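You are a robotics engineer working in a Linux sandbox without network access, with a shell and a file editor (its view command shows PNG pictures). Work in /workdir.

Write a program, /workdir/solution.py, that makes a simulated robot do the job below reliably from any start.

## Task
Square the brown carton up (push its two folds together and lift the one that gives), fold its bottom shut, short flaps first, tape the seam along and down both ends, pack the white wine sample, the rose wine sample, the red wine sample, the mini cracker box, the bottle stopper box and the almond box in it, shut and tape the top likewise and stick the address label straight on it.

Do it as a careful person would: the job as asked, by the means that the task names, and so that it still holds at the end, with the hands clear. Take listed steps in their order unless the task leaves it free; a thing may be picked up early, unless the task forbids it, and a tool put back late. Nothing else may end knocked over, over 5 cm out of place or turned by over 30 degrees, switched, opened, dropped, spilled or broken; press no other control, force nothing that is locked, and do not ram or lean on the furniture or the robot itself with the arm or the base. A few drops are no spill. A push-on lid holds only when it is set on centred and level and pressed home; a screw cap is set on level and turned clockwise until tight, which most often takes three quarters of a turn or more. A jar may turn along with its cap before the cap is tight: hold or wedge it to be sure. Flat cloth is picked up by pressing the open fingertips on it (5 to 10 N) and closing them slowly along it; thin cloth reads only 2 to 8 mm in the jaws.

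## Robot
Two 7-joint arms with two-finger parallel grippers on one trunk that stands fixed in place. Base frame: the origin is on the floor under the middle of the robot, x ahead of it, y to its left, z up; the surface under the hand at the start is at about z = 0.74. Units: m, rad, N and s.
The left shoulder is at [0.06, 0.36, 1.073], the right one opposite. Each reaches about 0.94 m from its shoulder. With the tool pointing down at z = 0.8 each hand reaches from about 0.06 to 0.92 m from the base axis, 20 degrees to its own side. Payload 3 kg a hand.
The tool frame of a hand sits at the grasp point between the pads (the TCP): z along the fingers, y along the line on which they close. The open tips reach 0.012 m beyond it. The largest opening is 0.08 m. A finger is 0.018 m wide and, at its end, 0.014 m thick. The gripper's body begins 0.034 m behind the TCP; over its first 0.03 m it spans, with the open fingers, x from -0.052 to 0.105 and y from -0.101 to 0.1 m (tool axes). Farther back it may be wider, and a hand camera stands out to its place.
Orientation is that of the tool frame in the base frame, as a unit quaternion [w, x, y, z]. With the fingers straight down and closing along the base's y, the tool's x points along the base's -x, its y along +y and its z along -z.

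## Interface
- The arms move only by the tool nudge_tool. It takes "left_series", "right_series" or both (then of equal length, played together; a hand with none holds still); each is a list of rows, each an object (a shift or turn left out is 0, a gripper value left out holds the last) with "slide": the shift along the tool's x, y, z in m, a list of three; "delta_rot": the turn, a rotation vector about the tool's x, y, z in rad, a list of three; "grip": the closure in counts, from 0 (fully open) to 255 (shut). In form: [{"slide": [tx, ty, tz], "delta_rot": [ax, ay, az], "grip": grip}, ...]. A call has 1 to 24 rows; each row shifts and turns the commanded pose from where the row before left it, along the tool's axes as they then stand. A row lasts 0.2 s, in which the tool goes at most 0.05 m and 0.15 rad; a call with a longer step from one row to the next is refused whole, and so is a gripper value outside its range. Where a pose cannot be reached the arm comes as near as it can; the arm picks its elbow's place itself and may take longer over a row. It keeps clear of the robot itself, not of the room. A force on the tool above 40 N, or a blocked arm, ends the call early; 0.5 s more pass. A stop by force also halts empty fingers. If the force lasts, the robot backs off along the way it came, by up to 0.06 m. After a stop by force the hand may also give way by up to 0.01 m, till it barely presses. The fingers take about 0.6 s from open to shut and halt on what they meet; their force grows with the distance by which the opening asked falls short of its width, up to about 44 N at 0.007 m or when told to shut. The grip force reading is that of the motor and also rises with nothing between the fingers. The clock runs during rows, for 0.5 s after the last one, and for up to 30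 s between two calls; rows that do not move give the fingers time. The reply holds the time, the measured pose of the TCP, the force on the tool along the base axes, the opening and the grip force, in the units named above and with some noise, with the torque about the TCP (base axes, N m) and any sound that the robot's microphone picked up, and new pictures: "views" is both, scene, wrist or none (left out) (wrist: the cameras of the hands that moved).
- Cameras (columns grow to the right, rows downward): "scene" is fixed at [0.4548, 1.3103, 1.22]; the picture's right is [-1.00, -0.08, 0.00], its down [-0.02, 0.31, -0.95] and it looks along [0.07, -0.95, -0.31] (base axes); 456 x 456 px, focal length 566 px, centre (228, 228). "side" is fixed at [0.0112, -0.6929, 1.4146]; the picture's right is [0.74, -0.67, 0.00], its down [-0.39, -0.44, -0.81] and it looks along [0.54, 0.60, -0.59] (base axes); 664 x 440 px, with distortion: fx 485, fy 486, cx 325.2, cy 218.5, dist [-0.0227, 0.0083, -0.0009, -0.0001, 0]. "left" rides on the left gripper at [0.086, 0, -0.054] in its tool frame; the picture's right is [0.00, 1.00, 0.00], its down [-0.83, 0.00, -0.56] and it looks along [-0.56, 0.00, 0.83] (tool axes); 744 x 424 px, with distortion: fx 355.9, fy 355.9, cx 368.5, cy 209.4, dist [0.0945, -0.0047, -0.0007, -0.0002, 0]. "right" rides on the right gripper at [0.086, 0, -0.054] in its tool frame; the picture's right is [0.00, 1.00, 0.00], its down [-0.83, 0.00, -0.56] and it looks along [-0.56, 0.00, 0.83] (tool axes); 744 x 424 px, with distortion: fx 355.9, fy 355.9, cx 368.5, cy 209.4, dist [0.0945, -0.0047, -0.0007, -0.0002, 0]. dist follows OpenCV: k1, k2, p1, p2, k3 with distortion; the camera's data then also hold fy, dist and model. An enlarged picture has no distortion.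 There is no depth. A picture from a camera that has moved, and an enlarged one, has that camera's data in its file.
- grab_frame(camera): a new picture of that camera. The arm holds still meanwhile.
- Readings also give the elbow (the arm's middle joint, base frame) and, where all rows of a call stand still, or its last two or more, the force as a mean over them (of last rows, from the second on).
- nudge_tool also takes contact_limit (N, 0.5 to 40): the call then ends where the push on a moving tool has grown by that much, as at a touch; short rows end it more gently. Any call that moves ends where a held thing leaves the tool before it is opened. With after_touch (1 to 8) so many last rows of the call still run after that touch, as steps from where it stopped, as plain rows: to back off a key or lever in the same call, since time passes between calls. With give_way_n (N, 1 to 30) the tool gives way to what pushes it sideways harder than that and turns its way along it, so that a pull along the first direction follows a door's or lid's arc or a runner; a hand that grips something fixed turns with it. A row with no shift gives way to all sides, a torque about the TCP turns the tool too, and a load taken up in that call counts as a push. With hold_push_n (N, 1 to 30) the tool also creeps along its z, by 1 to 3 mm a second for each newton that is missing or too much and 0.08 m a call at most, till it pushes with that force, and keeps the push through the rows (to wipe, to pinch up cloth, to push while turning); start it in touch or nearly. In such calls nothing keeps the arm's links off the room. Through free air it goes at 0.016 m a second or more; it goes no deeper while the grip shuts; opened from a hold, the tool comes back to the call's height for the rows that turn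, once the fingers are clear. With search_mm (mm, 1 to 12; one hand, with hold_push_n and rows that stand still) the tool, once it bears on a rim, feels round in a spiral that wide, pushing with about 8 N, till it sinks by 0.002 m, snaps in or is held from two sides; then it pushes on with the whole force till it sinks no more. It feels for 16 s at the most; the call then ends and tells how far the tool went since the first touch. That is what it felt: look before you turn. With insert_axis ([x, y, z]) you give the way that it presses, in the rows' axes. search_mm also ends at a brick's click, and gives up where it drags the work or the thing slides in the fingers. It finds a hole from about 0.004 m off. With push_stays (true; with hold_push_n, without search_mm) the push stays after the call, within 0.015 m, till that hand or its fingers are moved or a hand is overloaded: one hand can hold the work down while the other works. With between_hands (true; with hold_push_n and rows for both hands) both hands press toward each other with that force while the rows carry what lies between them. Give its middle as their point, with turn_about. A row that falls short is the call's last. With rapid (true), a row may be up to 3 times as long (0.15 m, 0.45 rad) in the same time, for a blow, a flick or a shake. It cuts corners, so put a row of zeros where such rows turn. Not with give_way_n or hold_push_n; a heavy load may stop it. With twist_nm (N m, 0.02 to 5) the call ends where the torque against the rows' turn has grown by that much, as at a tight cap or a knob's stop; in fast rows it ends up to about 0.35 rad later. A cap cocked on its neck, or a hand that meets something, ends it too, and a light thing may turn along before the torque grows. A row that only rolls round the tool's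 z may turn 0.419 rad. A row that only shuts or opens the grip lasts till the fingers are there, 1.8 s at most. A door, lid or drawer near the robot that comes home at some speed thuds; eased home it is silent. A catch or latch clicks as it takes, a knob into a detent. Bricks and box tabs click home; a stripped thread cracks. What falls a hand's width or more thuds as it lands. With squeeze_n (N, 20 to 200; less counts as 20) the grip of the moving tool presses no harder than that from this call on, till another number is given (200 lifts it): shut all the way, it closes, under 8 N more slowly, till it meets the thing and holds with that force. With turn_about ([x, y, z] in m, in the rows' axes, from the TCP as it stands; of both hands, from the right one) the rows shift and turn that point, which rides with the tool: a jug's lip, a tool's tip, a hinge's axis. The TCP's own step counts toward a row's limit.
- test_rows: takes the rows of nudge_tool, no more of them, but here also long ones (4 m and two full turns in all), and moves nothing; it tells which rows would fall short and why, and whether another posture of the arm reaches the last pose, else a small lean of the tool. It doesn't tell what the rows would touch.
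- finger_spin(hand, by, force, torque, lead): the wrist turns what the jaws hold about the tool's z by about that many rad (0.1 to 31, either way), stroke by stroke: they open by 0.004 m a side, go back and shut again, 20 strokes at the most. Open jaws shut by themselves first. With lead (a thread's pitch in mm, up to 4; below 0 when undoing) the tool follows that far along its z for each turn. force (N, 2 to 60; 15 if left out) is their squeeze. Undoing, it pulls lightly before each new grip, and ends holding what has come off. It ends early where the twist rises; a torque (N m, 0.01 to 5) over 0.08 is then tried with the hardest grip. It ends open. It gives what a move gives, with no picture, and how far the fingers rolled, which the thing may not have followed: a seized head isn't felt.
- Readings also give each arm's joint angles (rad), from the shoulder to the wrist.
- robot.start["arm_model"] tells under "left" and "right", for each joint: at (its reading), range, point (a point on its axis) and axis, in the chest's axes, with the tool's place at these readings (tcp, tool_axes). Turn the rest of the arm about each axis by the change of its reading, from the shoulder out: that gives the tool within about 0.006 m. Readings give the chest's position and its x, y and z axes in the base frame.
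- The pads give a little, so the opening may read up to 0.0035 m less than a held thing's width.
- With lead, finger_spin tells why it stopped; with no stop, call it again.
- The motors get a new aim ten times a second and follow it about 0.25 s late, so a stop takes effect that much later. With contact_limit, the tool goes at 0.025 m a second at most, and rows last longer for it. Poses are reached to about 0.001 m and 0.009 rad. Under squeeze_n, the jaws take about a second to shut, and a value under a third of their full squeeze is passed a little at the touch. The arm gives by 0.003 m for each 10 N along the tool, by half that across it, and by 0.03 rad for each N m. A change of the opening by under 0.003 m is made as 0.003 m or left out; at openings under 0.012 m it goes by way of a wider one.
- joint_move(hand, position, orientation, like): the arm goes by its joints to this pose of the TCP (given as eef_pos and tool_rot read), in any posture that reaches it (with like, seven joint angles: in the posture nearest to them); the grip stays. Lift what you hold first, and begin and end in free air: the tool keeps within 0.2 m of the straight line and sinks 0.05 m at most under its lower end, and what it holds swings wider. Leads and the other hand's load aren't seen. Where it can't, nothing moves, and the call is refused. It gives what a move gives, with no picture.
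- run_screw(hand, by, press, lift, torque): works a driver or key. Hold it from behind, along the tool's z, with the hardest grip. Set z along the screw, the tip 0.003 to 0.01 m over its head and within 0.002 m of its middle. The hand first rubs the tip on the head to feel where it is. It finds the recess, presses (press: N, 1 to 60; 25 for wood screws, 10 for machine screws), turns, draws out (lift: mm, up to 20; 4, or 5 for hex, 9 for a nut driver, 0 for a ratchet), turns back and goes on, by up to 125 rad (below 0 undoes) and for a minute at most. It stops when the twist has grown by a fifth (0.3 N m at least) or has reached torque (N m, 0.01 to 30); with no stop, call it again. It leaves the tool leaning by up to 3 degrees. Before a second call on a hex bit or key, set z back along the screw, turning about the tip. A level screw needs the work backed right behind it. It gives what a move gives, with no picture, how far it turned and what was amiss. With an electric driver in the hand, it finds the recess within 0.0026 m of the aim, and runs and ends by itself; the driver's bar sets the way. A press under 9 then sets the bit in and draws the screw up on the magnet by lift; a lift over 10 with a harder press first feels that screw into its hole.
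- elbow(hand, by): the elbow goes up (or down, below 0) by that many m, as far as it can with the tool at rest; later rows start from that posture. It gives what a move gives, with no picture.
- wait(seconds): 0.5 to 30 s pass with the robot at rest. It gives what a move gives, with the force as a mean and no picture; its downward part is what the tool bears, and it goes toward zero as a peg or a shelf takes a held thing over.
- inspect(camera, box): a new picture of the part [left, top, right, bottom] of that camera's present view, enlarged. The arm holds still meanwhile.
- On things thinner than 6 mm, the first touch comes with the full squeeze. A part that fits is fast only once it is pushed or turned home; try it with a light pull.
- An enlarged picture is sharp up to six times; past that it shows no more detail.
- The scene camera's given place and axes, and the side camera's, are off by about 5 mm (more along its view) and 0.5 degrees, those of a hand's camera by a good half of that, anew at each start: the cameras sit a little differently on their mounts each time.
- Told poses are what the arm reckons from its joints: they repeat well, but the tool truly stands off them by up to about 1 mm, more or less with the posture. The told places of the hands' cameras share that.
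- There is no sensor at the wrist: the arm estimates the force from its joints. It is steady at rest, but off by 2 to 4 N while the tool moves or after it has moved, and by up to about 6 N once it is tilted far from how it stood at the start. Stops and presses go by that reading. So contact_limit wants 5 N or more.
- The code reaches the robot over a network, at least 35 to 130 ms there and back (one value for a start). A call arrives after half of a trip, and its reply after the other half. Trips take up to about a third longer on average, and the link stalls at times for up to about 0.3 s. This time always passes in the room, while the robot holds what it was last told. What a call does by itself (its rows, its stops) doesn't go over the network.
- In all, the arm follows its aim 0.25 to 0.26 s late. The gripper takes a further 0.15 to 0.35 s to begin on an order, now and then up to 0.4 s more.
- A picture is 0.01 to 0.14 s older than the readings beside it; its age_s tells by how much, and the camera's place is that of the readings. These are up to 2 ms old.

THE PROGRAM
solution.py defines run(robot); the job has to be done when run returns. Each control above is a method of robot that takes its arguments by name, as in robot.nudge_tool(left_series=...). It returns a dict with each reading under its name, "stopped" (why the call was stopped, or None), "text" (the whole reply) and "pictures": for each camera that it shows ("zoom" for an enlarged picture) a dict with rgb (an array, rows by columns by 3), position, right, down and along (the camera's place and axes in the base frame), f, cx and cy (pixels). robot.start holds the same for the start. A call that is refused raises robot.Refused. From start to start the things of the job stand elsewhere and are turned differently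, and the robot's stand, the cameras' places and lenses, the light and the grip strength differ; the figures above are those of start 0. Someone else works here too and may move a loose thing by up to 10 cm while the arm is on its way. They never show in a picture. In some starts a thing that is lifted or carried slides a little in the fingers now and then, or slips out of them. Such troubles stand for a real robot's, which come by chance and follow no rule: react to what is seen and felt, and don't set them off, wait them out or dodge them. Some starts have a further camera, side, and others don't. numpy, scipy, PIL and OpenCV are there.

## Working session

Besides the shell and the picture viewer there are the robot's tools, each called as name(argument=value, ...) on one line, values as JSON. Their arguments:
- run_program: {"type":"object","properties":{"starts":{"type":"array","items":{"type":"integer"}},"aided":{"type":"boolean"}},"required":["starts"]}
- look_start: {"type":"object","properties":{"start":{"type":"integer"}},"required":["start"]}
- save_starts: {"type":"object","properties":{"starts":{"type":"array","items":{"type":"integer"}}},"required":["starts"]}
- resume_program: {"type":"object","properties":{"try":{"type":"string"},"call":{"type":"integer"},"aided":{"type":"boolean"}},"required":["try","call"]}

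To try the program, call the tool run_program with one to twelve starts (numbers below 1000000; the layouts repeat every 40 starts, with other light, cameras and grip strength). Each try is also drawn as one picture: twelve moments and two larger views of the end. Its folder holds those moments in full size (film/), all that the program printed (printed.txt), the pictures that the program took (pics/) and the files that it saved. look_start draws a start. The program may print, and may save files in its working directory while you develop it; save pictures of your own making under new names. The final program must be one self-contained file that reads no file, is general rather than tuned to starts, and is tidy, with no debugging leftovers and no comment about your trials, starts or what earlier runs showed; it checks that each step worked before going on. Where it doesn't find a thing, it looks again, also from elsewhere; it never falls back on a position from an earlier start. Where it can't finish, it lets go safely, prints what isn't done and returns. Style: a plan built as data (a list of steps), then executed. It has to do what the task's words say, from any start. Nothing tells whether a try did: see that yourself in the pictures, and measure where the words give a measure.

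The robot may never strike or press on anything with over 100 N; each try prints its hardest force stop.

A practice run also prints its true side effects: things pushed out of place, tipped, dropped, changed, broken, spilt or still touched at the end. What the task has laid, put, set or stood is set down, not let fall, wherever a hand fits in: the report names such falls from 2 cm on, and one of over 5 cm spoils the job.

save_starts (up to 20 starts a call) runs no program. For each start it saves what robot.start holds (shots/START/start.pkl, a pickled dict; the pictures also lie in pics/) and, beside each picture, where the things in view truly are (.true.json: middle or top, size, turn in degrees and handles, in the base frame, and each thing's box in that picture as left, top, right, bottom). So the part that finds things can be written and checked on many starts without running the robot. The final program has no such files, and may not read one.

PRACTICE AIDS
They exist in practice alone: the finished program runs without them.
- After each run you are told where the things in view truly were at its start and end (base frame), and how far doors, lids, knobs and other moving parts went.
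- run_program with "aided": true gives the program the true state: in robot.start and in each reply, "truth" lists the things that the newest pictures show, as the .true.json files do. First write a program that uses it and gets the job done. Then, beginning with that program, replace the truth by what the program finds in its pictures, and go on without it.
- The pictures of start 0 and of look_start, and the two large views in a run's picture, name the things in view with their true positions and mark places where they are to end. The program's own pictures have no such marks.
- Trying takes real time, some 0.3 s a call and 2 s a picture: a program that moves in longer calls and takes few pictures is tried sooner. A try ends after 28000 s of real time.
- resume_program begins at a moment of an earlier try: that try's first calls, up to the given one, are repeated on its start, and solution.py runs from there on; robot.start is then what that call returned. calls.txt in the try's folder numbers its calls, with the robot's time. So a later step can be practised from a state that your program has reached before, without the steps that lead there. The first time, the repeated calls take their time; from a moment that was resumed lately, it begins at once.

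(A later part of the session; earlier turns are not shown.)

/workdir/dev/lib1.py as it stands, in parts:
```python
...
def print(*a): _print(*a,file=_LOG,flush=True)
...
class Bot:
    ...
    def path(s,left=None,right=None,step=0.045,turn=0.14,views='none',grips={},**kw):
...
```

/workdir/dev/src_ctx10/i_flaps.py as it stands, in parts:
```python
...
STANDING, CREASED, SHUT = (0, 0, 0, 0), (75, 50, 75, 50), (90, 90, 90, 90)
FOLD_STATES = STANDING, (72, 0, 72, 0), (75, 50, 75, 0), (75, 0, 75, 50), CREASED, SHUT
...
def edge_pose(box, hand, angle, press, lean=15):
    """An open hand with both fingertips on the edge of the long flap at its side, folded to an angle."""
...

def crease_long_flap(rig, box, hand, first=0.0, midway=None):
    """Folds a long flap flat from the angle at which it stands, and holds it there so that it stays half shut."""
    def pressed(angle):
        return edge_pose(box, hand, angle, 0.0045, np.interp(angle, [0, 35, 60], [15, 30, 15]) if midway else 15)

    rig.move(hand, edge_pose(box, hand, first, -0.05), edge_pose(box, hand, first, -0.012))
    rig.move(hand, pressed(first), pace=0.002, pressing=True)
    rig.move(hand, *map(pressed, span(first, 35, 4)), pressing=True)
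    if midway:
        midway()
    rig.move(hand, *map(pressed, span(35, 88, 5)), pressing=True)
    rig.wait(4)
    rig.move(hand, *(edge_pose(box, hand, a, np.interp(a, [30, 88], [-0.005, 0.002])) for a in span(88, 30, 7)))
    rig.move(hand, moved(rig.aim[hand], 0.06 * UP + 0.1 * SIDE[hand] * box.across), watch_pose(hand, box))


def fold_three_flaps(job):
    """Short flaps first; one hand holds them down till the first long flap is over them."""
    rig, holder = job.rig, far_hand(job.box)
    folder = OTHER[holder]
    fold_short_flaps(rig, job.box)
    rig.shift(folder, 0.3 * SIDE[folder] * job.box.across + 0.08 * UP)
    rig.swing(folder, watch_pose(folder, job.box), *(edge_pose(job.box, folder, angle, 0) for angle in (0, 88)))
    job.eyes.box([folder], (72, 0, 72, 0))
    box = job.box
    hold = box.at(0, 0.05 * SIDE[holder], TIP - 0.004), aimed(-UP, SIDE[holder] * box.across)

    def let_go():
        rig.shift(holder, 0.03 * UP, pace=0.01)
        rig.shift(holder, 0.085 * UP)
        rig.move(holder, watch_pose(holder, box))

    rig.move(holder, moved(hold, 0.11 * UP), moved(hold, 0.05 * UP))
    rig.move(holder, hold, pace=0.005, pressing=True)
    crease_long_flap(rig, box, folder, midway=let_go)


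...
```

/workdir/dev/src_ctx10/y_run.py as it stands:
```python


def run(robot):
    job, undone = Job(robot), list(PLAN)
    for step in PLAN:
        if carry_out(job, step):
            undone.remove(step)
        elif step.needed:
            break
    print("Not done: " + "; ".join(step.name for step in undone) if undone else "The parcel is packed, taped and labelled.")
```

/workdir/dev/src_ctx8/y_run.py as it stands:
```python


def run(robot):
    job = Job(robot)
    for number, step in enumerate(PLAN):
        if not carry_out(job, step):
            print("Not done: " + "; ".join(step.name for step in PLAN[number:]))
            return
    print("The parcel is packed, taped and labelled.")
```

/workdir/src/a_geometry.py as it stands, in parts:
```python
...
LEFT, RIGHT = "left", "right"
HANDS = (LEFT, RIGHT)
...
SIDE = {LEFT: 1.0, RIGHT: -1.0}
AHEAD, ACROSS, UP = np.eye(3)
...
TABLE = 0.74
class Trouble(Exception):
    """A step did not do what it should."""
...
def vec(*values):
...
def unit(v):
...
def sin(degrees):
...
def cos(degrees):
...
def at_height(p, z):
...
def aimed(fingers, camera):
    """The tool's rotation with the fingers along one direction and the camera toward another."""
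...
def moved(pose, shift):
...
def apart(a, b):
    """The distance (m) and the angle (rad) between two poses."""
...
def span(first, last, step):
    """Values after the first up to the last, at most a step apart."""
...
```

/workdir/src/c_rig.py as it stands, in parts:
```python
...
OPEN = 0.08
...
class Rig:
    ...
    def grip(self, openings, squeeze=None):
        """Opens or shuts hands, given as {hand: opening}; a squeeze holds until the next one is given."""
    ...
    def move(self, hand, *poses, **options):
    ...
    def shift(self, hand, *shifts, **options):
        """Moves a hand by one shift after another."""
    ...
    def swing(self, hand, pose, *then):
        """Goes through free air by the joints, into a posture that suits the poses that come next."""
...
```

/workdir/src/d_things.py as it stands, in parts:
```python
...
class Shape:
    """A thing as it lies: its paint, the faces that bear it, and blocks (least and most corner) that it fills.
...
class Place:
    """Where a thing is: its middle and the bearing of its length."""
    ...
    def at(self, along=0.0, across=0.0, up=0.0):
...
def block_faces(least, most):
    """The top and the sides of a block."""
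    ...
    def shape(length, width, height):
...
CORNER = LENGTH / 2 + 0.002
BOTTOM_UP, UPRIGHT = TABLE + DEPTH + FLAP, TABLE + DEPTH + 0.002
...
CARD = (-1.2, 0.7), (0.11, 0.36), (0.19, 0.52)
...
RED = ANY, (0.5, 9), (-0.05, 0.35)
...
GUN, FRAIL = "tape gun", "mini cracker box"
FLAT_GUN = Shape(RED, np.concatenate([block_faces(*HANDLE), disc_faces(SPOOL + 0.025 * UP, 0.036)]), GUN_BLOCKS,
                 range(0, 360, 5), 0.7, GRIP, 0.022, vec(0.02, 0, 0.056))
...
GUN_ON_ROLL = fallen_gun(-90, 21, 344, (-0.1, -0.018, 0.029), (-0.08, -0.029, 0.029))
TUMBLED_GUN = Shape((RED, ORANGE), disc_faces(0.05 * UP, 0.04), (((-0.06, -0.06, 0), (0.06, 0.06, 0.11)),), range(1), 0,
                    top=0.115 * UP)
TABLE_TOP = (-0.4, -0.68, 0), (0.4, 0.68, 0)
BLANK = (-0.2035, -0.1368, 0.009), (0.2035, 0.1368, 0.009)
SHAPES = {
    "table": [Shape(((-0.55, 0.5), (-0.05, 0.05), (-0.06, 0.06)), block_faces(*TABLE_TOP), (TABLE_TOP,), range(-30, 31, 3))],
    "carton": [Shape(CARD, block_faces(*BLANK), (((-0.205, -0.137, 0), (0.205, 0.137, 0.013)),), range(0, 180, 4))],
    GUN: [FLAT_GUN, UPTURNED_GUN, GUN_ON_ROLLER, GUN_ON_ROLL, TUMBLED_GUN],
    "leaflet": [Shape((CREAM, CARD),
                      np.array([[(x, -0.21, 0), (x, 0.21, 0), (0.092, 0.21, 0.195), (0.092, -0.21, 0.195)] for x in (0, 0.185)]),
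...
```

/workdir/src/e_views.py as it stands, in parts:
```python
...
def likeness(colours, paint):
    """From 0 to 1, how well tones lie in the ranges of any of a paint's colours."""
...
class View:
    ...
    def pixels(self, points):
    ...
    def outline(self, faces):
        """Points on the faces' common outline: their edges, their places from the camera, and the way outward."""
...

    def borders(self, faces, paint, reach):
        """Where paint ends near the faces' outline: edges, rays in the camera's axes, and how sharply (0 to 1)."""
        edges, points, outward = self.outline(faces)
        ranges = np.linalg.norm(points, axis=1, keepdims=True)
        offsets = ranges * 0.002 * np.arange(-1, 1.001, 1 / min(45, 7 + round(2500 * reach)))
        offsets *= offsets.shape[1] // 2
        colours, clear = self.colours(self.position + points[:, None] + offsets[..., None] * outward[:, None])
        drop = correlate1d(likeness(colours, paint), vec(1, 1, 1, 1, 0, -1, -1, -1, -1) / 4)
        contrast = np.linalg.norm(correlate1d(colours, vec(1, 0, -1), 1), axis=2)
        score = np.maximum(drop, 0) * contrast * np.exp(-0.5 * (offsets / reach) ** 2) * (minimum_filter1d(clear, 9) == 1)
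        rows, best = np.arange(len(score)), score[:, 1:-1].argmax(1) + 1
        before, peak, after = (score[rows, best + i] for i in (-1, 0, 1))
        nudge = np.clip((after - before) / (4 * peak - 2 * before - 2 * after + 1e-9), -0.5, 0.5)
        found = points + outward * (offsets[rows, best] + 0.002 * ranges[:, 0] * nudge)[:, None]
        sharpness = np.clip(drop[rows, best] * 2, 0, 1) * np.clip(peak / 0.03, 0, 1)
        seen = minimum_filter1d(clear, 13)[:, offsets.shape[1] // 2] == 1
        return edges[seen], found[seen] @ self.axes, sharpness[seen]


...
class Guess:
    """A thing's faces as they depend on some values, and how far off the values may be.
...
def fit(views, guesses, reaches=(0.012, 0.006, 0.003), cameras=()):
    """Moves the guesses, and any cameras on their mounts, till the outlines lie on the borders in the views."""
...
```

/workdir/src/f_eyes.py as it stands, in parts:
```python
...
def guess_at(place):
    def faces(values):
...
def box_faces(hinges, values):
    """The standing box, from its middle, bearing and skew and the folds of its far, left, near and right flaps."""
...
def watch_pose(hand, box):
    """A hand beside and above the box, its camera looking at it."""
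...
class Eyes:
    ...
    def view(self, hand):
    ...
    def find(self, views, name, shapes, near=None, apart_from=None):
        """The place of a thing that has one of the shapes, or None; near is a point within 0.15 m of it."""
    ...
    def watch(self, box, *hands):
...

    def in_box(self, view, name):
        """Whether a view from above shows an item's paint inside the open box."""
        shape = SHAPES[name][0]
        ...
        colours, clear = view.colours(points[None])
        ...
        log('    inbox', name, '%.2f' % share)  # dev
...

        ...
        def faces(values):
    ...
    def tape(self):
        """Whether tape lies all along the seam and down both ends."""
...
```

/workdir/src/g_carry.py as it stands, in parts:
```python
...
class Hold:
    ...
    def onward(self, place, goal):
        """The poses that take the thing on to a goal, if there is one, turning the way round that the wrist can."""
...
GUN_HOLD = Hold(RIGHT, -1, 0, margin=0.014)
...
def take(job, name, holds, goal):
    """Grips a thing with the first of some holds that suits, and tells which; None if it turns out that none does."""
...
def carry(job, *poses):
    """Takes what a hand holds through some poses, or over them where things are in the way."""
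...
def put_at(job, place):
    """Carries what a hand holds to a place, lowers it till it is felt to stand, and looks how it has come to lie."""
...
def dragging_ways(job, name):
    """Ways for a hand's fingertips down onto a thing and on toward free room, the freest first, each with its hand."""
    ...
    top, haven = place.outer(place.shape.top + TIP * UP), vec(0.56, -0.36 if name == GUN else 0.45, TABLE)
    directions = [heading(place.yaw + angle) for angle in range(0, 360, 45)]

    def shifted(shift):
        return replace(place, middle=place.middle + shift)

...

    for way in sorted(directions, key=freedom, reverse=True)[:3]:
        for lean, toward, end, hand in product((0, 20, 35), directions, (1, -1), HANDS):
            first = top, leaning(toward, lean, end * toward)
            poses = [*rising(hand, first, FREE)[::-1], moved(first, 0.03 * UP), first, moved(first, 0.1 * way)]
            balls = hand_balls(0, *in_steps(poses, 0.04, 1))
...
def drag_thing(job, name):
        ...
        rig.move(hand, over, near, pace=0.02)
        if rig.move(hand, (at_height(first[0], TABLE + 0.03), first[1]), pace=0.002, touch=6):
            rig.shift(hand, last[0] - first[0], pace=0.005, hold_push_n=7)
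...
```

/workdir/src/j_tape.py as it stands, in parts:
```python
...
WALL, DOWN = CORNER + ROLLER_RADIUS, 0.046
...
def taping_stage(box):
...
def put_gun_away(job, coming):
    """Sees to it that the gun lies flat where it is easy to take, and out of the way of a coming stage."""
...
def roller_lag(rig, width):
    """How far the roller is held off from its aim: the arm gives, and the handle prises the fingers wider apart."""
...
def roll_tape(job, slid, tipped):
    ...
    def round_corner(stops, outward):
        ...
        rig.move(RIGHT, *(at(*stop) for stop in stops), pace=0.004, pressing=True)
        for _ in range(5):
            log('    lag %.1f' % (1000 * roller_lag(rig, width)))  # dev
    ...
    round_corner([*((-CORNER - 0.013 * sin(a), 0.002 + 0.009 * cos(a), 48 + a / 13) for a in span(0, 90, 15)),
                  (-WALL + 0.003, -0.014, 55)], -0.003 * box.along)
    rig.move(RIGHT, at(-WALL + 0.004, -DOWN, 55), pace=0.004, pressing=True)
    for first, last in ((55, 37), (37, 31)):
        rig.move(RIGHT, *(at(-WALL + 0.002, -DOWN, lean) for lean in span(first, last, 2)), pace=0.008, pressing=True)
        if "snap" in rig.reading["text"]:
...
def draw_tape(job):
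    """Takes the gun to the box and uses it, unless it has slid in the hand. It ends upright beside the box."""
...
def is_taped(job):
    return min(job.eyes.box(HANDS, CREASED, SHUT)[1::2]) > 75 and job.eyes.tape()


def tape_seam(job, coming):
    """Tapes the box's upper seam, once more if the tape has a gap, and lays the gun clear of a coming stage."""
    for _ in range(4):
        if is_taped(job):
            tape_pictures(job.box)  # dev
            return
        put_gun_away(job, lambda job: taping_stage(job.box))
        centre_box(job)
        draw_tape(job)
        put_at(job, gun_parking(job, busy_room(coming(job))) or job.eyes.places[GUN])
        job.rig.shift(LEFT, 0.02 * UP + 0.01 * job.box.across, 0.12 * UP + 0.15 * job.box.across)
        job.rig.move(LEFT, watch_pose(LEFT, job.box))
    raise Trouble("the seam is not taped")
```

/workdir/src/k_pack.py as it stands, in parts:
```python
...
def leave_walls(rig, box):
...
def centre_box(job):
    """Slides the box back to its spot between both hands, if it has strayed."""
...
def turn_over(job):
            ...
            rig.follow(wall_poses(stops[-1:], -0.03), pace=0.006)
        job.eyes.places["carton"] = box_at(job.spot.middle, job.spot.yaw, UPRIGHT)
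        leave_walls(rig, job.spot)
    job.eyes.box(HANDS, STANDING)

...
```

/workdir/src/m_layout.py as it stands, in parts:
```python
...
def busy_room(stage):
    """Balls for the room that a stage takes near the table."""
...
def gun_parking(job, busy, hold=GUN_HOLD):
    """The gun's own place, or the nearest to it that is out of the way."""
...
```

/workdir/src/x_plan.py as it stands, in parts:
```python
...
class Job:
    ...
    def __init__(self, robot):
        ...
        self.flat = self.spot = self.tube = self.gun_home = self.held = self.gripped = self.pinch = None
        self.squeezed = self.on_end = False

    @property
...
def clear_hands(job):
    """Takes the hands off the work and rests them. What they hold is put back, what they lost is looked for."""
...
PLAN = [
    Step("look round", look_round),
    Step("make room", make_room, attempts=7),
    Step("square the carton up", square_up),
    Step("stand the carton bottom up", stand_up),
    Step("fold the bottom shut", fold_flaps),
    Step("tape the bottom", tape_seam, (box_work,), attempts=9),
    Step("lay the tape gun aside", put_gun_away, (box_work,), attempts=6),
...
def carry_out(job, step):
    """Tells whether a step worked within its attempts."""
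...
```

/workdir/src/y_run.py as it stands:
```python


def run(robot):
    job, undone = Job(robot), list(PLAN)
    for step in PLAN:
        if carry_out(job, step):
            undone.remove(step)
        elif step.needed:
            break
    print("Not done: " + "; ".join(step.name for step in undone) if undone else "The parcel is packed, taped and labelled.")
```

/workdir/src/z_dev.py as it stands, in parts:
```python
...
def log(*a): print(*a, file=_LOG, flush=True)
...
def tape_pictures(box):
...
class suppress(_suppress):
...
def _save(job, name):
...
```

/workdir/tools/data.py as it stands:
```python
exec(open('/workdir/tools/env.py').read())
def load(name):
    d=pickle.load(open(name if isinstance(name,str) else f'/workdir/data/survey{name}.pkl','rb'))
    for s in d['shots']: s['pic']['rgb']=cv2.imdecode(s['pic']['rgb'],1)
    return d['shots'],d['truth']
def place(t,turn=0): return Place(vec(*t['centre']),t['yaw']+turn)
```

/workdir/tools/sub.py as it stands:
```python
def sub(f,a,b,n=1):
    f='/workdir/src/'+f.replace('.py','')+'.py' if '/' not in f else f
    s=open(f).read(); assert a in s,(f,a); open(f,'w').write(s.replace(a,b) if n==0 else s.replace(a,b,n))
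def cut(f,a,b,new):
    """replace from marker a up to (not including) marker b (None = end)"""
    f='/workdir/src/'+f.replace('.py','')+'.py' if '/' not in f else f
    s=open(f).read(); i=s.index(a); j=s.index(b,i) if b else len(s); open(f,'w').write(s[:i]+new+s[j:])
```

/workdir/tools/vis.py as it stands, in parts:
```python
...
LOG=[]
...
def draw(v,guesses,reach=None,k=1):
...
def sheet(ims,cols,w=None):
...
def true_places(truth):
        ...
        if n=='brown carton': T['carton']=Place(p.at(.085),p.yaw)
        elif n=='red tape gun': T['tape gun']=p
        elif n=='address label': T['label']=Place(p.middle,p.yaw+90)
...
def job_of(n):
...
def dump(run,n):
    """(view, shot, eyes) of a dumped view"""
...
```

```bash
cd /workdir; cat > /tmp/t2.py <<'E'
exec(open('/workdir/tools/vis.py').read())
(v,s,e),(w,_,_)=dump('075_start27',83),dump('075_start27',84); b=e.places['carton']; ims=[]
for f in FOLD_STATES:
    g=Guess(CARD,lambda x:box_faces(UPRIGHT,x),vec(*b.middle[:2],b.yaw,0,*f),vec(.05,.05,15,.2,5,5,5,5)); fit([v,w],[g],(0.02, 0.012, 0.006, 0.004)); print(f,np.round(g.values[4:]),g.seen,'%.2f'%g.match)
    if f in FOLD_STATES[3:5]: ims+=[draw(x,[g]) for x in (v,w)]
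sheet(ims,2,420)
E
python3 /tmp/t2.py
```

```text
(0, 0, 0, 0) [-0. -1. 21. -4.] 363 0.63
(72, 0, 72, 0) [72. -2. 72. -4.] 382 0.64
(75, 50, 75, 0) [75. 49. 75. -4.] 352 0.62
(75, 0, 75, 50) [80. -2. 80. 51.] 359 0.78
(75, 50, 75, 50) [80. 49. 80. 51.] 327 0.78
(90, 90, 90, 90) [90. 83. 90. 92.] 337 0.62
```

View /workdir/view/a.png

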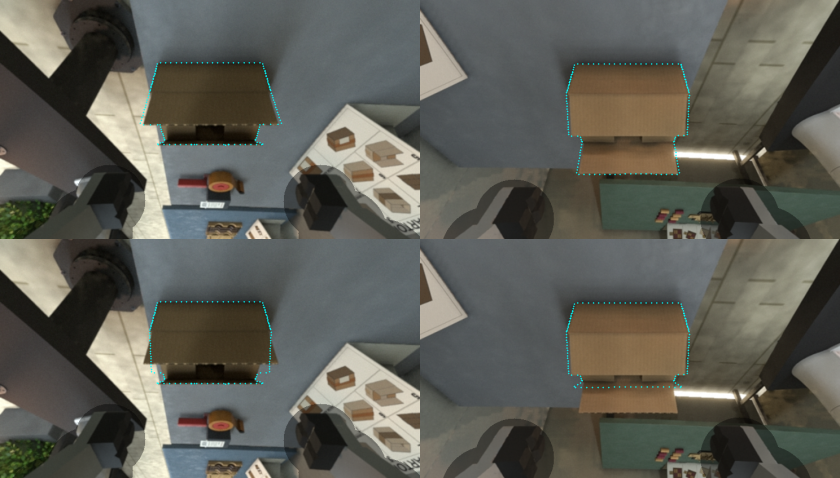

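```bash
cd /workdir; cat > /tmp/e1.py <<'E'
exec(open('/workdir/tools/sub.py').read())
sub('e_views','    def borders(self','''    def on_edges(self, faces):
        """Which points of the faces' outline lie on an edge between any two colours."""
        _, points, outward = self.outline(faces)
        colours, clear = self.colours(self.position + unit(points) + 0.008 * np.array([outward, -outward]))
        return np.linalg.norm(colours[0] - colours[1], axis=1)[clear.min(0) == 1] > 0.08

    def borders(self''')
E
python3 /tmp/e1.py; cat > /tmp/t2.py <<'E'
exec(open('/workdir/tools/vis.py').read())
import glob,os
for d in sorted(glob.glob('/workdir/runs/07[25]_start*')):
  run=os.path.basename(d); out=[]
  for step in ('fold','fold2'):
    ns=sorted(int(os.path.basename(f)[4:7]) for f in glob.glob(d+f'/view*_{step}_l.pkl'))
    for n in ns[1:]:
      if not glob.glob(d+f'/view{n+1:03d}_{step}_r.pkl'): continue
      (v,s,e),(w,s2,_)=dump(run+'/..//'+run,n),dump(run+'/..//'+run,n+1); b=e.places['carton']; H=b.middle[2]
      if s2['reading']['clock']!=s['reading']['clock']: continue
      T=[s2['truth']['brown carton %s %s flap'%(k,'top' if H<.88 else 'bottom')] for k in ('front','back')]; T.sort(key=lambda t:-t['pivot'][1]); true=tuple(t['now']>25 for t in T); R=[]
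      for f in FOLD_STATES:
        g=Guess(CARD,lambda x:box_faces(H,x),vec(*b.middle[:2],b.yaw,0,*f),vec(.05,.05,15,.2 if H<.88 else 3,5,5,5,5)); fit([v,w],[g],(0.02, 0.012, 0.006, 0.004))
        R.append(((f[1]>25,f[3]>25)==true and f!=SHUT,g.match,np.concatenate([x.on_edges(g.faces(g.values)) for x in (v,w)]).mean()))
      R=np.array(R,float); ok=R[:,0]>0; out.append('%d/%d'%(100*(R[ok,1].max()-R[~ok,1].max()),100*(R[ok,2].max()-R[~ok,2].max())))
  print(run[1:],*out,end='; ')
E
time python3 /tmp/t2.py
```

```text
72_start12; 72_start14 2/2 6/1 1/7 11/0; 72_start15 -2/-4 6/0 2/2 7/-2; 72_start25 -4/0 5/2 0/3 4/-1; 72_start26 4/0 3/0 5/9 10/0; 72_start27 5/5 6/11; 72_start3 0/-3 5/2; 72_start9 7/3 12/4; 75_start12 4/0 13/9; 75_start25 6/0 1/-2 2/7 5/-1; 75_start27 4/1 3/8 0/4; 75_start29 -2/-1 3/7 1/7 7/2; 75_start3 0/-2 6/4 6/6 11/-1; 75_start4 -1/-1 10/2 4/4 8/-1; 75_start62 0/0 8/9 6/8 10/0; 75_start9 5/4 2/0 0/-7 11/1 3/0; 
real	0m18.023s
user	0m18.002s
sys	0m0.104s
```

```bash
cd /workdir; cat > /tmp/e1.py <<'E'
exec(open('/workdir/tools/sub.py').read())
cut('e_views','    def on_edges','    def borders(self','''    def on_edges(self, faces, index):
        """Which points of one face, where it forms the outline, lie on an edge between any two colours."""
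        edges, points, outward = self.outline(faces)
        colours, clear = self.colours(self.position + unit(points) + 0.008 * np.array([outward, -outward]))
        return np.linalg.norm(colours[0] - colours[1], axis=1)[(clear.min(0) == 1) & (edges // 4 == index)] > 0.08

''')
E
python3 /tmp/e1.py; cat > /tmp/t2.py <<'E'
exec(open('/workdir/tools/vis.py').read())
import glob,os,collections
R=collections.defaultdict(list)
for d in sorted(glob.glob('/workdir/runs/07[25]_start*')):
  run=os.path.basename(d); out=[]
  for step in ('fold','fold2','tape','tape2'):
    ns=sorted(int(os.path.basename(f)[4:7]) for f in glob.glob(d+f'/view*_{step}_l.pkl'))
    for n in ns[:4]:
      if not glob.glob(d+f'/view{n+1:03d}_{step}_r.pkl'): continue
      (v,s,e),(w,s2,_)=dump(run+'/..//'+run,n),dump(run+'/..//'+run,n+1); b=e.places['carton']; H=b.middle[2]
      if s2['reading']['clock']!=s['reading']['clock'] or sum(apart(s['pose'][LEFT],watch_pose(LEFT,b)))>.16: continue
      T=[s2['truth']['brown carton %s %s flap'%(k,'top' if H<.88 else 'bottom')] for k in ('front','back')]; T.sort(key=lambda t:-t['pivot'][1])
      for f in ((75,0,75,0),CREASED):
        g=Guess(CARD,lambda x:box_faces(H,x),vec(*b.middle[:2],b.yaw,0,*f),vec(.05,.05,15,.2 if H<.88 else 3,5,5,5,5)); fit([v,w],[g],(0.02, 0.012, 0.006, 0.004))
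        for t,i in zip(T,(4,8)): R[f[1],round(t['now']/45)*45].append(np.concatenate([x.on_edges(g.faces(g.values),i) for x in (v,w)]).mean())
for k in sorted(R): print(k,len(R[k]),np.round(np.percentile(R[k],[0,5,50,95,100]),2))
E
time python3 /tmp/t2.py
```

```text
(0, 0) 82 [0.54 0.64 0.97 1.   1.  ]
(0, 45) 134 [0.12 0.14 0.33 0.47 0.53]
(0, 90) 52 [0.05 0.09 0.25 0.44 0.5 ]
(50, 0) 82 [0.3  0.36 0.68 1.   1.  ]
(50, 45) 134 [0.55 0.64 0.87 0.96 0.99]
(50, 90) 52 [0.43 0.47 0.98 1.   1.  ]
real	0m19.564s
user	0m19.191s
sys	0m0.312s
```

```bash
cd /workdir; cat > /tmp/e1.py <<'E'
exec(open('/workdir/tools/sub.py').read())
cut('e_views','    def on_edges','    def borders(self','''    def shows(self, faces, index, paint):
        """Which points of one face, where it forms the outline, have its paint within and any other colour without."""
        edges, points, outward = self.outline(faces)
        (outer, inner), clear = self.colours(self.position + unit(points) + 0.008 * np.array([outward, -outward]))
        shown = (np.linalg.norm(outer - inner, axis=1) > 0.08) & (likeness(inner, paint) > 0.3)
        return shown[(clear.min(0) == 1) & (edges // 4 == index)]

''')
sub('f_eyes','    def in_box(self','''    def upright_flaps(self, views):
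        """The hands at whose sides a long flap stands up."""
        box = self.places["carton"]
        guess = Guess(CARD, lambda folds: box_faces(box.middle[2], [*box.middle[:2], box.yaw, 0, *folds]),
                      vec(75, 0, 75, 0), np.full(4, 3))
        fit(views, [guess])
        shown = [np.concatenate([view.shows(guess.faces(guess.values), index, CARD) for view in views]) for index in (4, 8)]
        log('    NOTE flaps', *('%.1f' % points.mean() for points in shown))  # dev
        return {hand for hand, points in zip(HANDS, shown) if points.mean() > 0.55}

    def in_box(self''')
E
python3 /tmp/e1.py; sed -i 's/      for f in ((75,0,75,0),CREASED):/      e.watch=lambda *a:[v,w]; e.box(HANDS,*FOLD_STATES); e.upright_flaps([v,w])/; /g=Guess/d; s/^        for t,i in zip(T,(4,8)).*/      for t,x in zip(T,LOG[-1][1:]): R[round(t["now"]\/45)*45].append(float(x))/; s/^import glob/compare=lambda *a:0\nimport glob/' /tmp/t2.py; python3 /tmp/t2.py
```

```text
0 82 [0.3 0.3 0.6 0.7 0.8]
45 134 [0.  0.  0.1 0.2 0.2]
90 52 [0.  0.  0.  0.1 0.1]
```

```bash
cd /workdir; sed -i 's/index, CARD) for view in views\]) for index in (4, 8)/index, DIM_CARD) for view in views]) for index in (4, 8)/' src/f_eyes.py; sed -i 's/^PAPER = /DIM_CARD = ANY, (0.03, 0.45), (0.1, 0.8)\nPAPER = /' src/d_things.py; python3 /tmp/t2.py; sed -n '/^def tones/,/^class View/p' src/e_views.py | head -24
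```

```text
0 82 [0.4 0.5 0.7 0.9 1. ]
45 134 [0.1 0.1 0.2 0.3 0.3]
90 52 [0.  0.  0.1 0.2 0.3]
def tones(rgb):
    """Lightness, red against green and green against blue, all as logarithms."""
    r, g, b = np.moveaxis(np.log(rgb.astype(np.float32) + 12), -1, 0)
    return np.stack([(r + g + b) / 3, r - g, g - b], -1)


def likeness(colours, paint):
    """From 0 to 1, how well tones lie in the ranges of any of a paint's colours."""
    depths = [(np.minimum(colours - least, most - colours) / np.float32([0.4, 0.06, 0.06])).min(-1)
              for least, most in np.float32(paint).reshape(-1, 3, 2).transpose(0, 2, 1)]
    return np.clip(np.max(depths, 0) + 0.5, 0, 1)


def sampled(image, pixels):
    """An image's values at a table of pixels, zero outside of it."""
    return cv2.remap(image, pixels.astype(np.float32), None, cv2.INTER_LINEAR)


@dataclass
class Camera:
    """What is learnt of a hand's camera: how it is shifted and turned on its mount, and the table's tones in it."""
    error: np.ndarray = field(default_factory=lambda: np.zeros(6))
    table: np.ndarray = field(default_factory=lambda: np.zeros(3, np.float32))
```

```bash
cd /workdir; cat > /tmp/e1.py <<'E'
exec(open('/workdir/tools/sub.py').read())
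sub('f_eyes','points.mean() > 0.55','points.mean() > 0.45')
sub('f_eyes','''    def upright_flaps(self, views):
        """The hands at whose sides a long flap stands up."""
        box = self.places["carton"]
''','''    def upright_flaps(self):
        """The hands at whose sides a long flap stands up."""
        box = self.places["carton"]
        views = self.watch(box, *HANDS)
''')
cut('i_flaps','def crease_long_flap','    if midway:','''def crease_long_flap(job, hand, midway=None):
    """Folds a long flap flat, and holds it there so that it stays half shut."""
    rig, box = job.rig, job.box

    def pressed(angle):
        return edge_pose(box, hand, angle, 0.0045, np.interp(angle, [0, 35, 60], [15, 30, 15]) if midway else 15)

    rig.move(hand, edge_pose(box, hand, 0, -0.05), edge_pose(box, hand, 0, -0.012))
    rig.move(hand, pressed(0), pace=0.002, pressing=True)
    rig.move(hand, *map(pressed, span(0, 35, 4)), pressing=True)
    job.creased.add(hand)
''')
sub('i_flaps','crease_long_flap(rig, box, folder, midway=let_go)','crease_long_flap(job, folder, midway=let_go)')
cut('i_flaps','    for _ in range(5):',None,'''    for _ in range(4):
        eyes.box(HANDS, *FOLD_STATES)
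        left_to_do = set(HANDS) - job.creased or eyes.upright_flaps()
        if not left_to_do:
            return
        if job.creased:
            crease_long_flap(job, min(left_to_do))
        else:
            centre_box(job)
            fold_three_flaps(job)
    raise Trouble("a long flap stands up again")
''')
sub('x_plan','        self.squeezed = self.on_end = False\n','        self.squeezed = self.on_end = self.rolled = False\n        self.creased = set()\n')
sub('k_pack','''UPRIGHT)
        leave_walls(rig, job.spot)''','''UPRIGHT)
        job.creased, job.rolled = set(), False
        leave_walls(rig, job.spot)''')
sub('j_tape','''    return min(job.eyes.box(HANDS, CREASED, SHUT)[1::2]) > 75 and job.eyes.tape()''','''    job.eyes.box(HANDS, CREASED, SHUT)
    return job.rolled and job.eyes.tape()''')
sub('j_tape','''    rig.move(RIGHT, at(-WALL + 0.004, -DOWN, 55), pace=0.004, pressing=True)
''','''    rig.move(RIGHT, at(-WALL + 0.004, -DOWN, 55), pace=0.004, pressing=True)
    job.rolled = True
''')
E
python3 /tmp/e1.py
for s in 3 4; do sed -n '/== tape /,/tape 1/p' runs/075_start$s/log.txt | grep -E 'CMP box|handle| r \[|lag' | sed -E 's/ +/ /g' | awk '/CMP box/{print} /handle/{h++} h>=2 && h<5' | cut -c1-100 | head -19; done
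```

```text
 CMP box [0.529 0.202] 1 err [ 0 -1] 1.3 l88 r87 f51 b49 w90 z0.927
 handle -15.5 [-7.3 -0.2 1.5 5.1 0.1] 0.89 [ 2. -0. 2.]
 294.3 r [0.706 0.189 1.055] e [ 1 -1 1] 0.02 F [ 4 1 -3] w0.022 heard: rip
.299.7 r [0.667 0.19 1.116] e [-1 0 1] 0.01 F [ 0 1 -3] w0.022 
 301.3 r [0.656 0.19 1.12 ] e [-1 0 3] 0.01 F [1 2 3] w0.022 heard: rip
 lag 3.3
 302.1 r [0.655 0.189 1.118] e [-1 -1 3] 0.01 F [0 1 3] w0.022 heard: rip
 handle -16.3 [-8.2 0.3 1.7 5.1 0.1] 0.91 [ 0. -1. 1.]
 315.2 r [0.296 0.184 1.08 ] e [-1 -2 1] 0.01 F [ 1 0 -4] w0.022 heard: rip, rip, rip, rip
 handle -16.0 [-8. 0.8 1.8 4.7 -0.2] 0.92 [ 2. -0. 2.]
.319.3 r [0.269 0.184 1.042] e [-2 -1 1] 0.01 F [-3 -1 -4] w0.022 
 lag 3.0
.321.8 r [0.271 0.184 1.01 ] e [-1 -1 1] 0.01 F [-3 2 -5] w0.022 
 324.3 r [0.315 0.185 1.044] e [-1 -1 2] 0.00 F [-4 0 -5] w0.022 heard: snap
.329.4 r [0.501 0.028 0.999] e [-1 0 2] 0.00 F [-1 0 -4] w0.022 
 CMP box [0.53 0.202] -1 err [-1 -1] -0.8 l90 r90 f90 b90 w90 z0.927
 CMP box [0.552 0.165] -2 err [0 0] 0.1 l88 r88 f51 b49 w90 z0.927
 handle -15.8 [-6.8 0.6 1.8 1.1 -0. ] 0.91 [ 1. -0. 0.]
 371.6 r [0.73 0.144 1.056] e [ 2 -2 1] 0.03 F [ 6 0 -4] w0.022 heard: rip
 377.0 r [0.693 0.147 1.116] e [2 0 0] 0.01 F [ 0 -1 -4] w0.022 heard: rip, rip
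 378.6 r [0.681 0.147 1.12 ] e [1 0 3] 0.01 F [ 1 -2 2] w0.022 heard: rip
 lag 3.6
.379.4 r [0.68 0.148 1.118] e [1 0 3] 0.01 F [2 0 4] w0.022 
 handle -15.5 [-6.4 0.7 1.8 0.7 0.1] 0.91 [-0. -1. -0.]
 392.6 r [0.32 0.156 1.082] e [ 0 -1 3] 0.01 F [ 0 -2 -2] w0.022 heard: rip, rip, rip, rip
 handle -17.0 [-5.9 1.3 1. 0.3 -0.4] 0.89 [-0. -0. -0.]
.396.7 r [0.293 0.158 1.044] e [-1 0 3] 0.02 F [-4 -1 -4] w0.022 
 lag 3.9
 399.0 r [0.294 0.158 1.013] e [-1 0 3] 0.02 F [-3 0 -4] w0.022 heard: rip, rip
 401.5 r [0.338 0.157 1.046] e [-1 0 4] 0.02 F [-4 0 -5] w0.022 heard: snap
.406.3 r [ 0.518 -0.007 0.999] e [1 1 2] 0.00 F [ 1 -1 -3] w0.022 
 CMP box [0.553 0.165] -2 err [0 0] 0.0 l90 r90 f90 b90 w90 z0.927
```

```bash
cd /workdir; cat > /tmp/t2.py <<'E'
exec(open('/workdir/tools/vis.py').read())
import glob,os
ims=[]
for f in sorted(glob.glob('/workdir/runs/075_start3/view*_tape*_r.pkl')):
    n=int(os.path.basename(f)[4:7]); v,s,e=dump('075_start3',n); b=e.places['carton']
    if np.linalg.norm(s['pose'][RIGHT][0]-b.at(-.14,-.09,.1))<.01:
        c=v.pixels(b.at(-CORNER,0,-.01)).astype(int); im=np.pad(v.picture['rgb'],((100,100),(100,100),(0,0)))[c[1]+20:c[1]+180,c[0]+10:c[0]+190]; ims.append(np.clip(im*1.5,0,255).astype(np.uint8))
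print(len(ims)); sheet([ims[i] for i in (0,4,5,6)],4)
E
python3 /tmp/t2.py
```

```text
23
```

View /workdir/view/a.png

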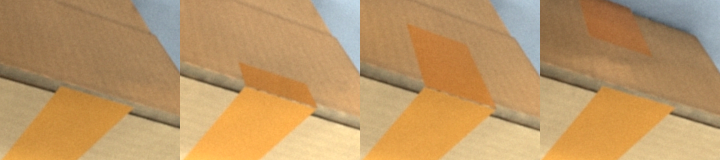

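```bash
cd /workdir; cat > /tmp/e1.py <<'E'
exec(open('/workdir/tools/sub.py').read())
sub('j_tape','''                  (-WALL + 0.003, -0.014, 55)], -0.003 * box.along)
    rig.move(RIGHT, at(-WALL + 0.004, -DOWN, 55), pace=0.004, pressing=True)''','''                  (-WALL + 0.003, -0.006, 55)], -0.003 * box.along)
    rig.move(RIGHT, *(at(-WALL + 0.0075, up, 55) for up in (-0.004, -0.003, -DOWN)), pace=0.004, pressing=True)
    log('    NOTE wall %.0f' % (1000 * roller_lag(rig, width)))  # dev''')
sub('j_tape','at(-WALL + 0.002, -DOWN, lean) for lean in span(first, last, 2)','at(-WALL + np.interp(lean, [43, 55], [0.003, 0.0075]), -DOWN, lean)\n                          for lean in span(first, last, 2)')
E
python3 /tmp/e1.py
for s in 3 9 12; do echo == $s; n=$(grep -n 'TROUBLE.*right.*left the tool' runs/075_start$s/log.txt | tail -1 | cut -d: -f1); head -$n runs/075_start$s/log.txt | grep 'CMP tape' | tail -1; sed -n "$((n-3)),$((n+45))p" runs/075_start$s/log.txt | grep -E 'CMP|find|heard|left th|drag' | sed -E 's/ +/ /g; s/find tape gun//' | cut -c1-120 | head -12; done
python3 - <<'E'
import cv2,glob,numpy as np
ims=[cv2.imread(sorted(glob.glob(f'/workdir/runs/075_start{s}/film/*'))[-1]) for s in (3,9,12)]; print([f.split('/')[-1] for f in sorted(glob.glob('/workdir/runs/075_start9/film/*'))[-3:]])
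cv2.imwrite('/workdir/view/a.png',np.hstack([cv2.resize(i,(i.shape[1]*300//i.shape[0],300),interpolation=cv2.INTER_AREA) for i in ims]))
E
```

```text
== 3
    CMP tape gun [ 0.632 -0.187] 5 err [2 1] -0.2 
 2612.5 r [ 0.555 -0.102 0.932] e [ 25 -59 -41] 0.50 F [-2 0 0] w0.000 [0.07 0.31 0.23 2.1 0.81 1.02 0.15] row 18 (right
TROUBLE stopped in row 18 (right hand): the held thing left the tool; the commanded pose is now the measured one @tape_s
.  -0.01 0.01 422 [ 0.4448 -0.0897 132.0061]
.  -0.01 0.02 563 [ 0.4512 -0.0446 29.4733]
.  -0.01 0.01 714 [ 0.459 -0.0682 210.6634]
.  -0.01 0.01 744 [ 0.5385 -0.077 4.0428]
.  -0.01 0.03 130 [ 0.4169 -0.0722 1.8904]
.  -0.00 0.01 560 [ 0.5464 -0.0691 342.4442]
.  -0.00 0.01 813 [ 0.5313 0.0003 29.2618]
.  -0.01 0.01 958 [ 0.4981 -0.1547 303.6648]
.  -0.01 0.01 1002 [ 0.5432 -0.0668 7.968 ]
.  -0.00 0.03 137 [ 0.4185 -0.071 -2.2624]
== 9
    CMP tape gun [ 0.589 -0.116] 354 err [3 1] 0.0 
 1001.6 r [ 0.546 -0.099 0.937] e [-54 96 109] 0.97 F [2 0 2] w0.000 [-0.66 0.48 1. 2.17 0.56 0.85 0.32] row 13 (right h
TROUBLE stopped in row 13 (right hand): the held thing left the tool; the commanded pose is now the measured one @tape_s
.  0.23 0.45 386 [ 0.4033 0.0199 189.7162]
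.  0.43 0.32 585 [0.5731 0.0416 4.2637]
.  0.26 0.18 698 [ 0.4985 0.0062 158.7209]
.  0.27 0.21 730 [ 0.5211 0.0578 159.9125]
.  0.23 0.20 135 [ 0.4706 0.0211 -6.4044]
.  0.22 0.44 398 [ 0.4033 0.0199 189.724 ]
.  0.41 0.28 784 [0.5722 0.0421 4.4439]
.  0.26 0.17 854 [ 0.4966 0.008 158.6411]
.  0.26 0.21 577 [ 0.4344 0.0285 -12.0316]
.  0.23 0.20 135 [ 0.4706 0.0211 -6.4044]
== 12
    CMP tape gun [ 0.621 -0.334] 349 err [2 2] -0.1 
 523.9 l [0.518 0.167 0.944] e [ 1 -1 9] 0.00 F [-2 2 9] w0.080 row 6 (right hand): the held thing left the tool; the co
 523.9 r [0.718 0.145 1.055] e [6 0 0] 0.01 F [-1 0 -2] w0.000 row 6 (right hand): the held thing left the tool; the com
TROUBLE stopped in row 6 (right hand): the held thing left the tool; the commanded pose is now the measured one @tape_se
.  0.18 0.09 187 [ 1.0273 0.2245 15.1561]
.  0.26 0.15 305 [ 1.0108 0.231 27.56 ]
.  0.36 0.60 267 [ 1.0013 0.1859 184.8586]
.  0.34 0.16 333 [ 0.9988 0.1757 10.3423]
 CMP tape gun [1.001 0.186] 185 err [256 43] 79.9 tilt 90 shape2
 CMP box [0.537 0.167] -2 err [0 1] -0.1 l88 r88 f53 b53 w90 z0.927
 CMP box [0.537 0.167] -3 err [0 1] -1.2 l88 r88 f53 b53 w90 z0.927
 CMP box [0.536 0.168] -1 err [0 2] 0.9 l88 r88 f53 b53 w90 z0.927
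['09_916s.png', '10_1074s.png', '11_1194s.png']
```

View /workdir/view/a.png

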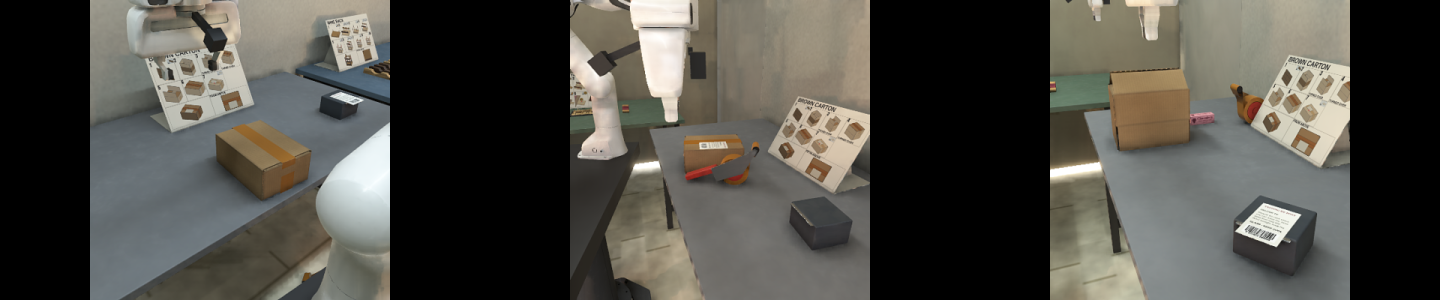

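```bash
cd /workdir; cat > /tmp/t2.py <<'E'
exec(open('/workdir/tools/vis.py').read())
import glob,os
V=[]
for f in sorted(glob.glob('/workdir/runs/075_start9/view*_tape2_*.pkl')):
    n=int(os.path.basename(f)[4:7]); v,s,e=dump('075_start9',n)
    if s['reading']['clock']>1002 and len(V)<4: V.append(v); E=e; t=s['truth']['red tape gun']; print(n,end=' ')
print(t['centre'],t['yaw'],t['tilt'],E.places['carton'].middle)
E.find(V,GUN,SHAPES[GUN]); 
for l in LOG: print(l[2:])
g=guess_at(Place(vec(*LOG[1][-1][:2],TABLE),LOG[1][-1][2],SHAPES[GUN][1]))
p=Place(at_height(t['centre'],TABLE),t['yaw'],GUN_ON_ROLL); p.middle=p.at(0,-.029); h=guess_at(p); fit(V,[h],(.012,.006,.004)); print(h.values,h.match)
ims=[]
for v in V:
    c=v.pixels(vec(*t['centre'])).astype(int); ims.append(np.pad(draw(v,[h]),((120,120),(120,120),(0,0)))[c[1]:c[1]+240,c[0]:c[0]+240])
sheet(ims,4)
E
python3 /tmp/t2.py
```

```text
91 92 93 94 [0.571, 0.038, 0.793] 0.0 128 [0.54  0.171 0.843]
('0.23 0.45', 386, array([  0.403,   0.02 , 189.716]))
('0.43 0.32', 585, array([0.573, 0.042, 4.264]))
('0.26 0.18', 698, array([  0.499,   0.006, 158.721]))
('0.27 0.21', 730, array([  0.521,   0.058, 159.912]))
('0.23 0.20', 135, array([ 0.471,  0.021, -6.404]))
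[ 0.57   0.013 -3.793] 0.3710779934756309
```

View /workdir/view/a.png

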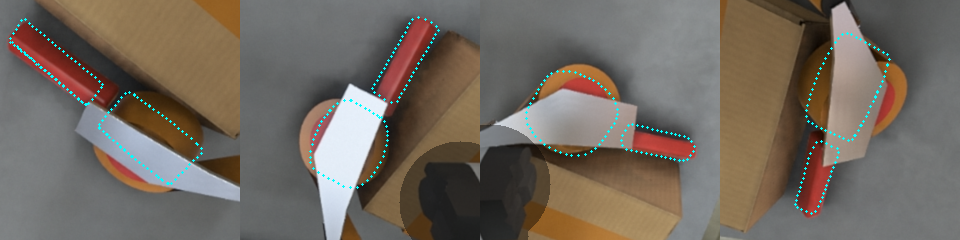

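```bash
cd /workdir; cat > /tmp/e1.py <<'E'
exec(open('/workdir/tools/sub.py').read())
cut('d_things','TUMBLED_GUN = ','TABLE_TOP =','''BAR = (-0.052, -0.012, 0.02), (0.052, 0.012, 0.044)
TUMBLED_GUN = Shape(RED, block_faces(*BAR), (BAR,), match=0.1, top=0.04 * UP)  # any other way: only the handle tells of it
''')
sub('g_carry','moved(first, 0.03 * UP), first, moved','moved(first, 0.09 * UP), first, moved')
sub('g_carry','(at_height(first[0], TABLE + 0.03), first[1])','(at_height(first[0], TABLE + 0.022), first[1])')
cut('j_tape','    """Tapes the box\'s upper seam',None,'''    """Tapes the box's upper seam, and lays the gun clear of a coming stage."""
    if is_taped(job):
        return
    put_gun_away(job, lambda job: taping_stage(job.box))
    centre_box(job)
    draw_tape(job)
    put_at(job, gun_parking(job, busy_room(coming(job))) or job.eyes.places[GUN])
    job.rig.shift(LEFT, 0.02 * UP + 0.01 * job.box.across, 0.12 * UP + 0.15 * job.box.across)
    job.rig.move(LEFT, watch_pose(LEFT, job.box))
    if not is_taped(job):
        raise Trouble("the tape has a gap")
    tape_pictures(job.box)  # dev
''')
sub('x_plan','attempts=9','attempts=10',0)
E
python3 /tmp/e1.py; sed -i '/^g=guess_at/,$d' /tmp/t2.py; cat >> /tmp/t2.py <<'E'
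p=E.find(V,GUN,SHAPES[GUN]); j=job_of(9); j.eyes=E; E.places[GUN]=p
for h,w in list(dragging_ways(j,GUN))[:2]: print(h,w[-2][0],w[-1][0],w[-1][1][:,2],w[-1][1][:,0])
E
python3 /tmp/t2.py; python3 tools/build.py 75_9 t2 gun2 -l label
```

```text
91 92 93 94 [0.571, 0.038, 0.793] 0.0 128 [0.54  0.171 0.843]
('0.23 0.45', 386, array([  0.403,   0.02 , 189.716]))
('0.43 0.32', 585, array([0.573, 0.042, 4.264]))
('0.26 0.18', 698, array([  0.499,   0.006, 158.721]))
('0.27 0.21', 730, array([  0.521,   0.058, 159.912]))
('0.67 0.63', 285, array([0.476, 0.049, 8.121]))
left [0.476 0.049 0.792] [ 0.49  -0.05   0.792] [-0.081  0.568 -0.819] [ 0.116 -0.811 -0.574]
right [0.476 0.049 0.792] [ 0.49  -0.05   0.792] [-0.081  0.568 -0.819] [ 0.116 -0.811 -0.574]
try 075_start9 call 479 (dt 0.00)
```

```bash
cd /workdir; cat > /tmp/e1.py <<'E'
exec(open('/workdir/tools/sub.py').read())
sub('g_carry','directions, (1, -1), HANDS):','directions, (1, -1), hands):')
sub('g_carry','''for angle in range(0, 360, 45)]

''','''for angle in range(0, 360, 45)]
    hands = sorted(HANDS, key=lambda hand: SIDE[hand] * (job.box.middle - top)[1])

''')
E
python3 /tmp/e1.py; cat > dev/x_edge.py <<'E'

def exp(job):
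    rig = job.rig
    clear_hands(job); carry_out(job, PLAN[16])
    for lean in (-62, 58):
        log('== EDGE', lean)
        rot = aimed(ACROSS, UP * cos(lean) - AHEAD * sin(lean))
        gun = job.eyes.places[GUN]
        if gun.shape is not FLAT_GUN: return
        goal = (vec(0.55, -0.13, TABLE + 0.128), rot)
        take(job, GUN, [GUN_HOLD], goal)
        up = (at_height(goal[0], 1.0), aimed(ACROSS, UP))
        with suppress(Trouble):
            carry(job, *GUN_HOLD.onward(job.eyes.places[GUN], up))
            rig.swing(RIGHT, moved(goal, 0.12 * UP), goal)
            with suppress(Trouble): rig.move(RIGHT, moved(goal, 0.02 * UP), pace=0.02); rig.move(RIGHT, goal, pace=0.002, touch=6)
            rig.grip({RIGHT: OPEN}); rig.shift(RIGHT, -0.06 * ACROSS, pace=0.004); rig.shift(RIGHT, 0.2 * UP)
        _save(job, 't%d' % abs(lean)); clear_hands(job)
        carry_out(job, PLAN[16])
E
python3 tools/build.py 75_9 t2 gun2 -l label -x dev/x_edge.py
```

```text
try 075_start9 call 479 (dt 0.00)
```

resume_program(try="075_start9", call=479, aided=true)

```text
start 9: the program ran to its end; ended at 1103 s after 51 calls; force stops 0; side effects: parcel crackers broken; parcel crackers was dropped, not set down; mini cracker box was let fall 27 cm into its place; picture: runs/076_start9/film.png
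truly, at the start (base frame, m): brown carton middle [0.528, 0.136, 0.742], turned 7.0 degrees; white wine sample middle [0.4, 0.369, 0.758], turned -16.0 degrees; brown carton inside top [0.534, 0.091, 0.828], turned 7.0 degrees; rose wine sample middle [0.321, 0.309, 0.758], turned -77.0 degrees; red wine sample middle [0.682, 0.426, 0.758], turned 26.0 degrees; mini cracker box middle [0.432, 0.499, 0.757], turned 139.0 degrees; bottle stopper box middle [0.525, 0.414, 0.756], turned -51.0 degrees; almond box middle [0.625, 0.523, 0.755], turned -81.0 degrees; address label middle [0.758, -0.317, 0.815], turned -82.0 degrees; brown carton left bottom flap middle [0.504, 0.042, 0.749], turned to 0.0 degrees (shut 90.0, open 0.0); brown carton front bottom flap middle [0.54, 0.043, 0.742], turned to 0.0 degrees (shut 90.0, open 0.0); brown carton left wall middle [0.494, 0.131, 0.749], turned to 2.0 degrees (shut 90.0, open 0.0); red tape gun middle [0.633, -0.173, 0.769], turned 6.0 degrees; brown carton back bottom flap middle [0.708, 0.063, 0.752], turned to 0.0 degrees (shut 90.0, open 0.0); brown carton left top flap middle [0.483, 0.221, 0.749], turned to 0.0 degrees (shut 90.0, open 0.0); brown carton front top flap middle [0.517, 0.229, 0.742], turned to 0.0 degrees (shut 90.0, open 0.0)
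truly, at the end (base frame, m): brown carton middle [0.541, 0.262, 0.792], turned -1.0 degrees; address label middle [0.758, -0.317, 0.815], turned -82.0 degrees; brown carton front top flap middle [0.541, 0.219, 0.843], turned to 90.3 degrees (shut 90.0, open 0.0); brown carton left top flap middle [0.462, 0.176, 0.839], turned to 90.0 degrees (shut 90.0, open 0.0); brown carton left wall middle [0.419, 0.176, 0.792], turned to 89.8 degrees (shut 90.0, open 0.0)
truly, parts that move: brown carton left bottom flap turns from 90 (shut) to 0 (open) degrees: 0 at the start, 0 to 122.3 on the way, 89.7 at the end; brown carton front bottom flap turns from 90 (shut) to 0 (open) degrees: 0 at the start, -1.5 to 90.3 on the way, 90 at the end; brown carton left wall turns from 90 (shut) to 0 (open) degrees: 2 at the start, 2 to 112 on the way, 89.8 at the end; brown carton back bottom flap turns from 90 (shut) to 0 (open) degrees: 0 at the start, -2.7 to 90.3 on the way, 90 at the end; brown carton left top flap turns from 90 (shut) to 0 (open) degrees: 0 at the start, -0.6 to 119.8 on the way, 90 at the end; brown carton front top flap turns from 90 (shut) to 0 (open) degrees: 0 at the start, -1.5 to 90.3 on the way, 90.3 at the end; brown carton back top flap turns from 90 (shut) to 0 (open) degrees: 0 at the start, -0.4 to 90.3 on the way, 90.2 at the end; brown carton right top flap turns from 90 (shut) to 0 (open) degrees: -0 at the start, -0.1 to 121.1 on the way, 90 at the end
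put the tape gun back: the tape gun cannot be got at
put the tape gun back: the tape gun cannot be got at
put the tape gun back: the tape gun cannot be got at
put the tape gun back: the tape gun cannot be got at
```

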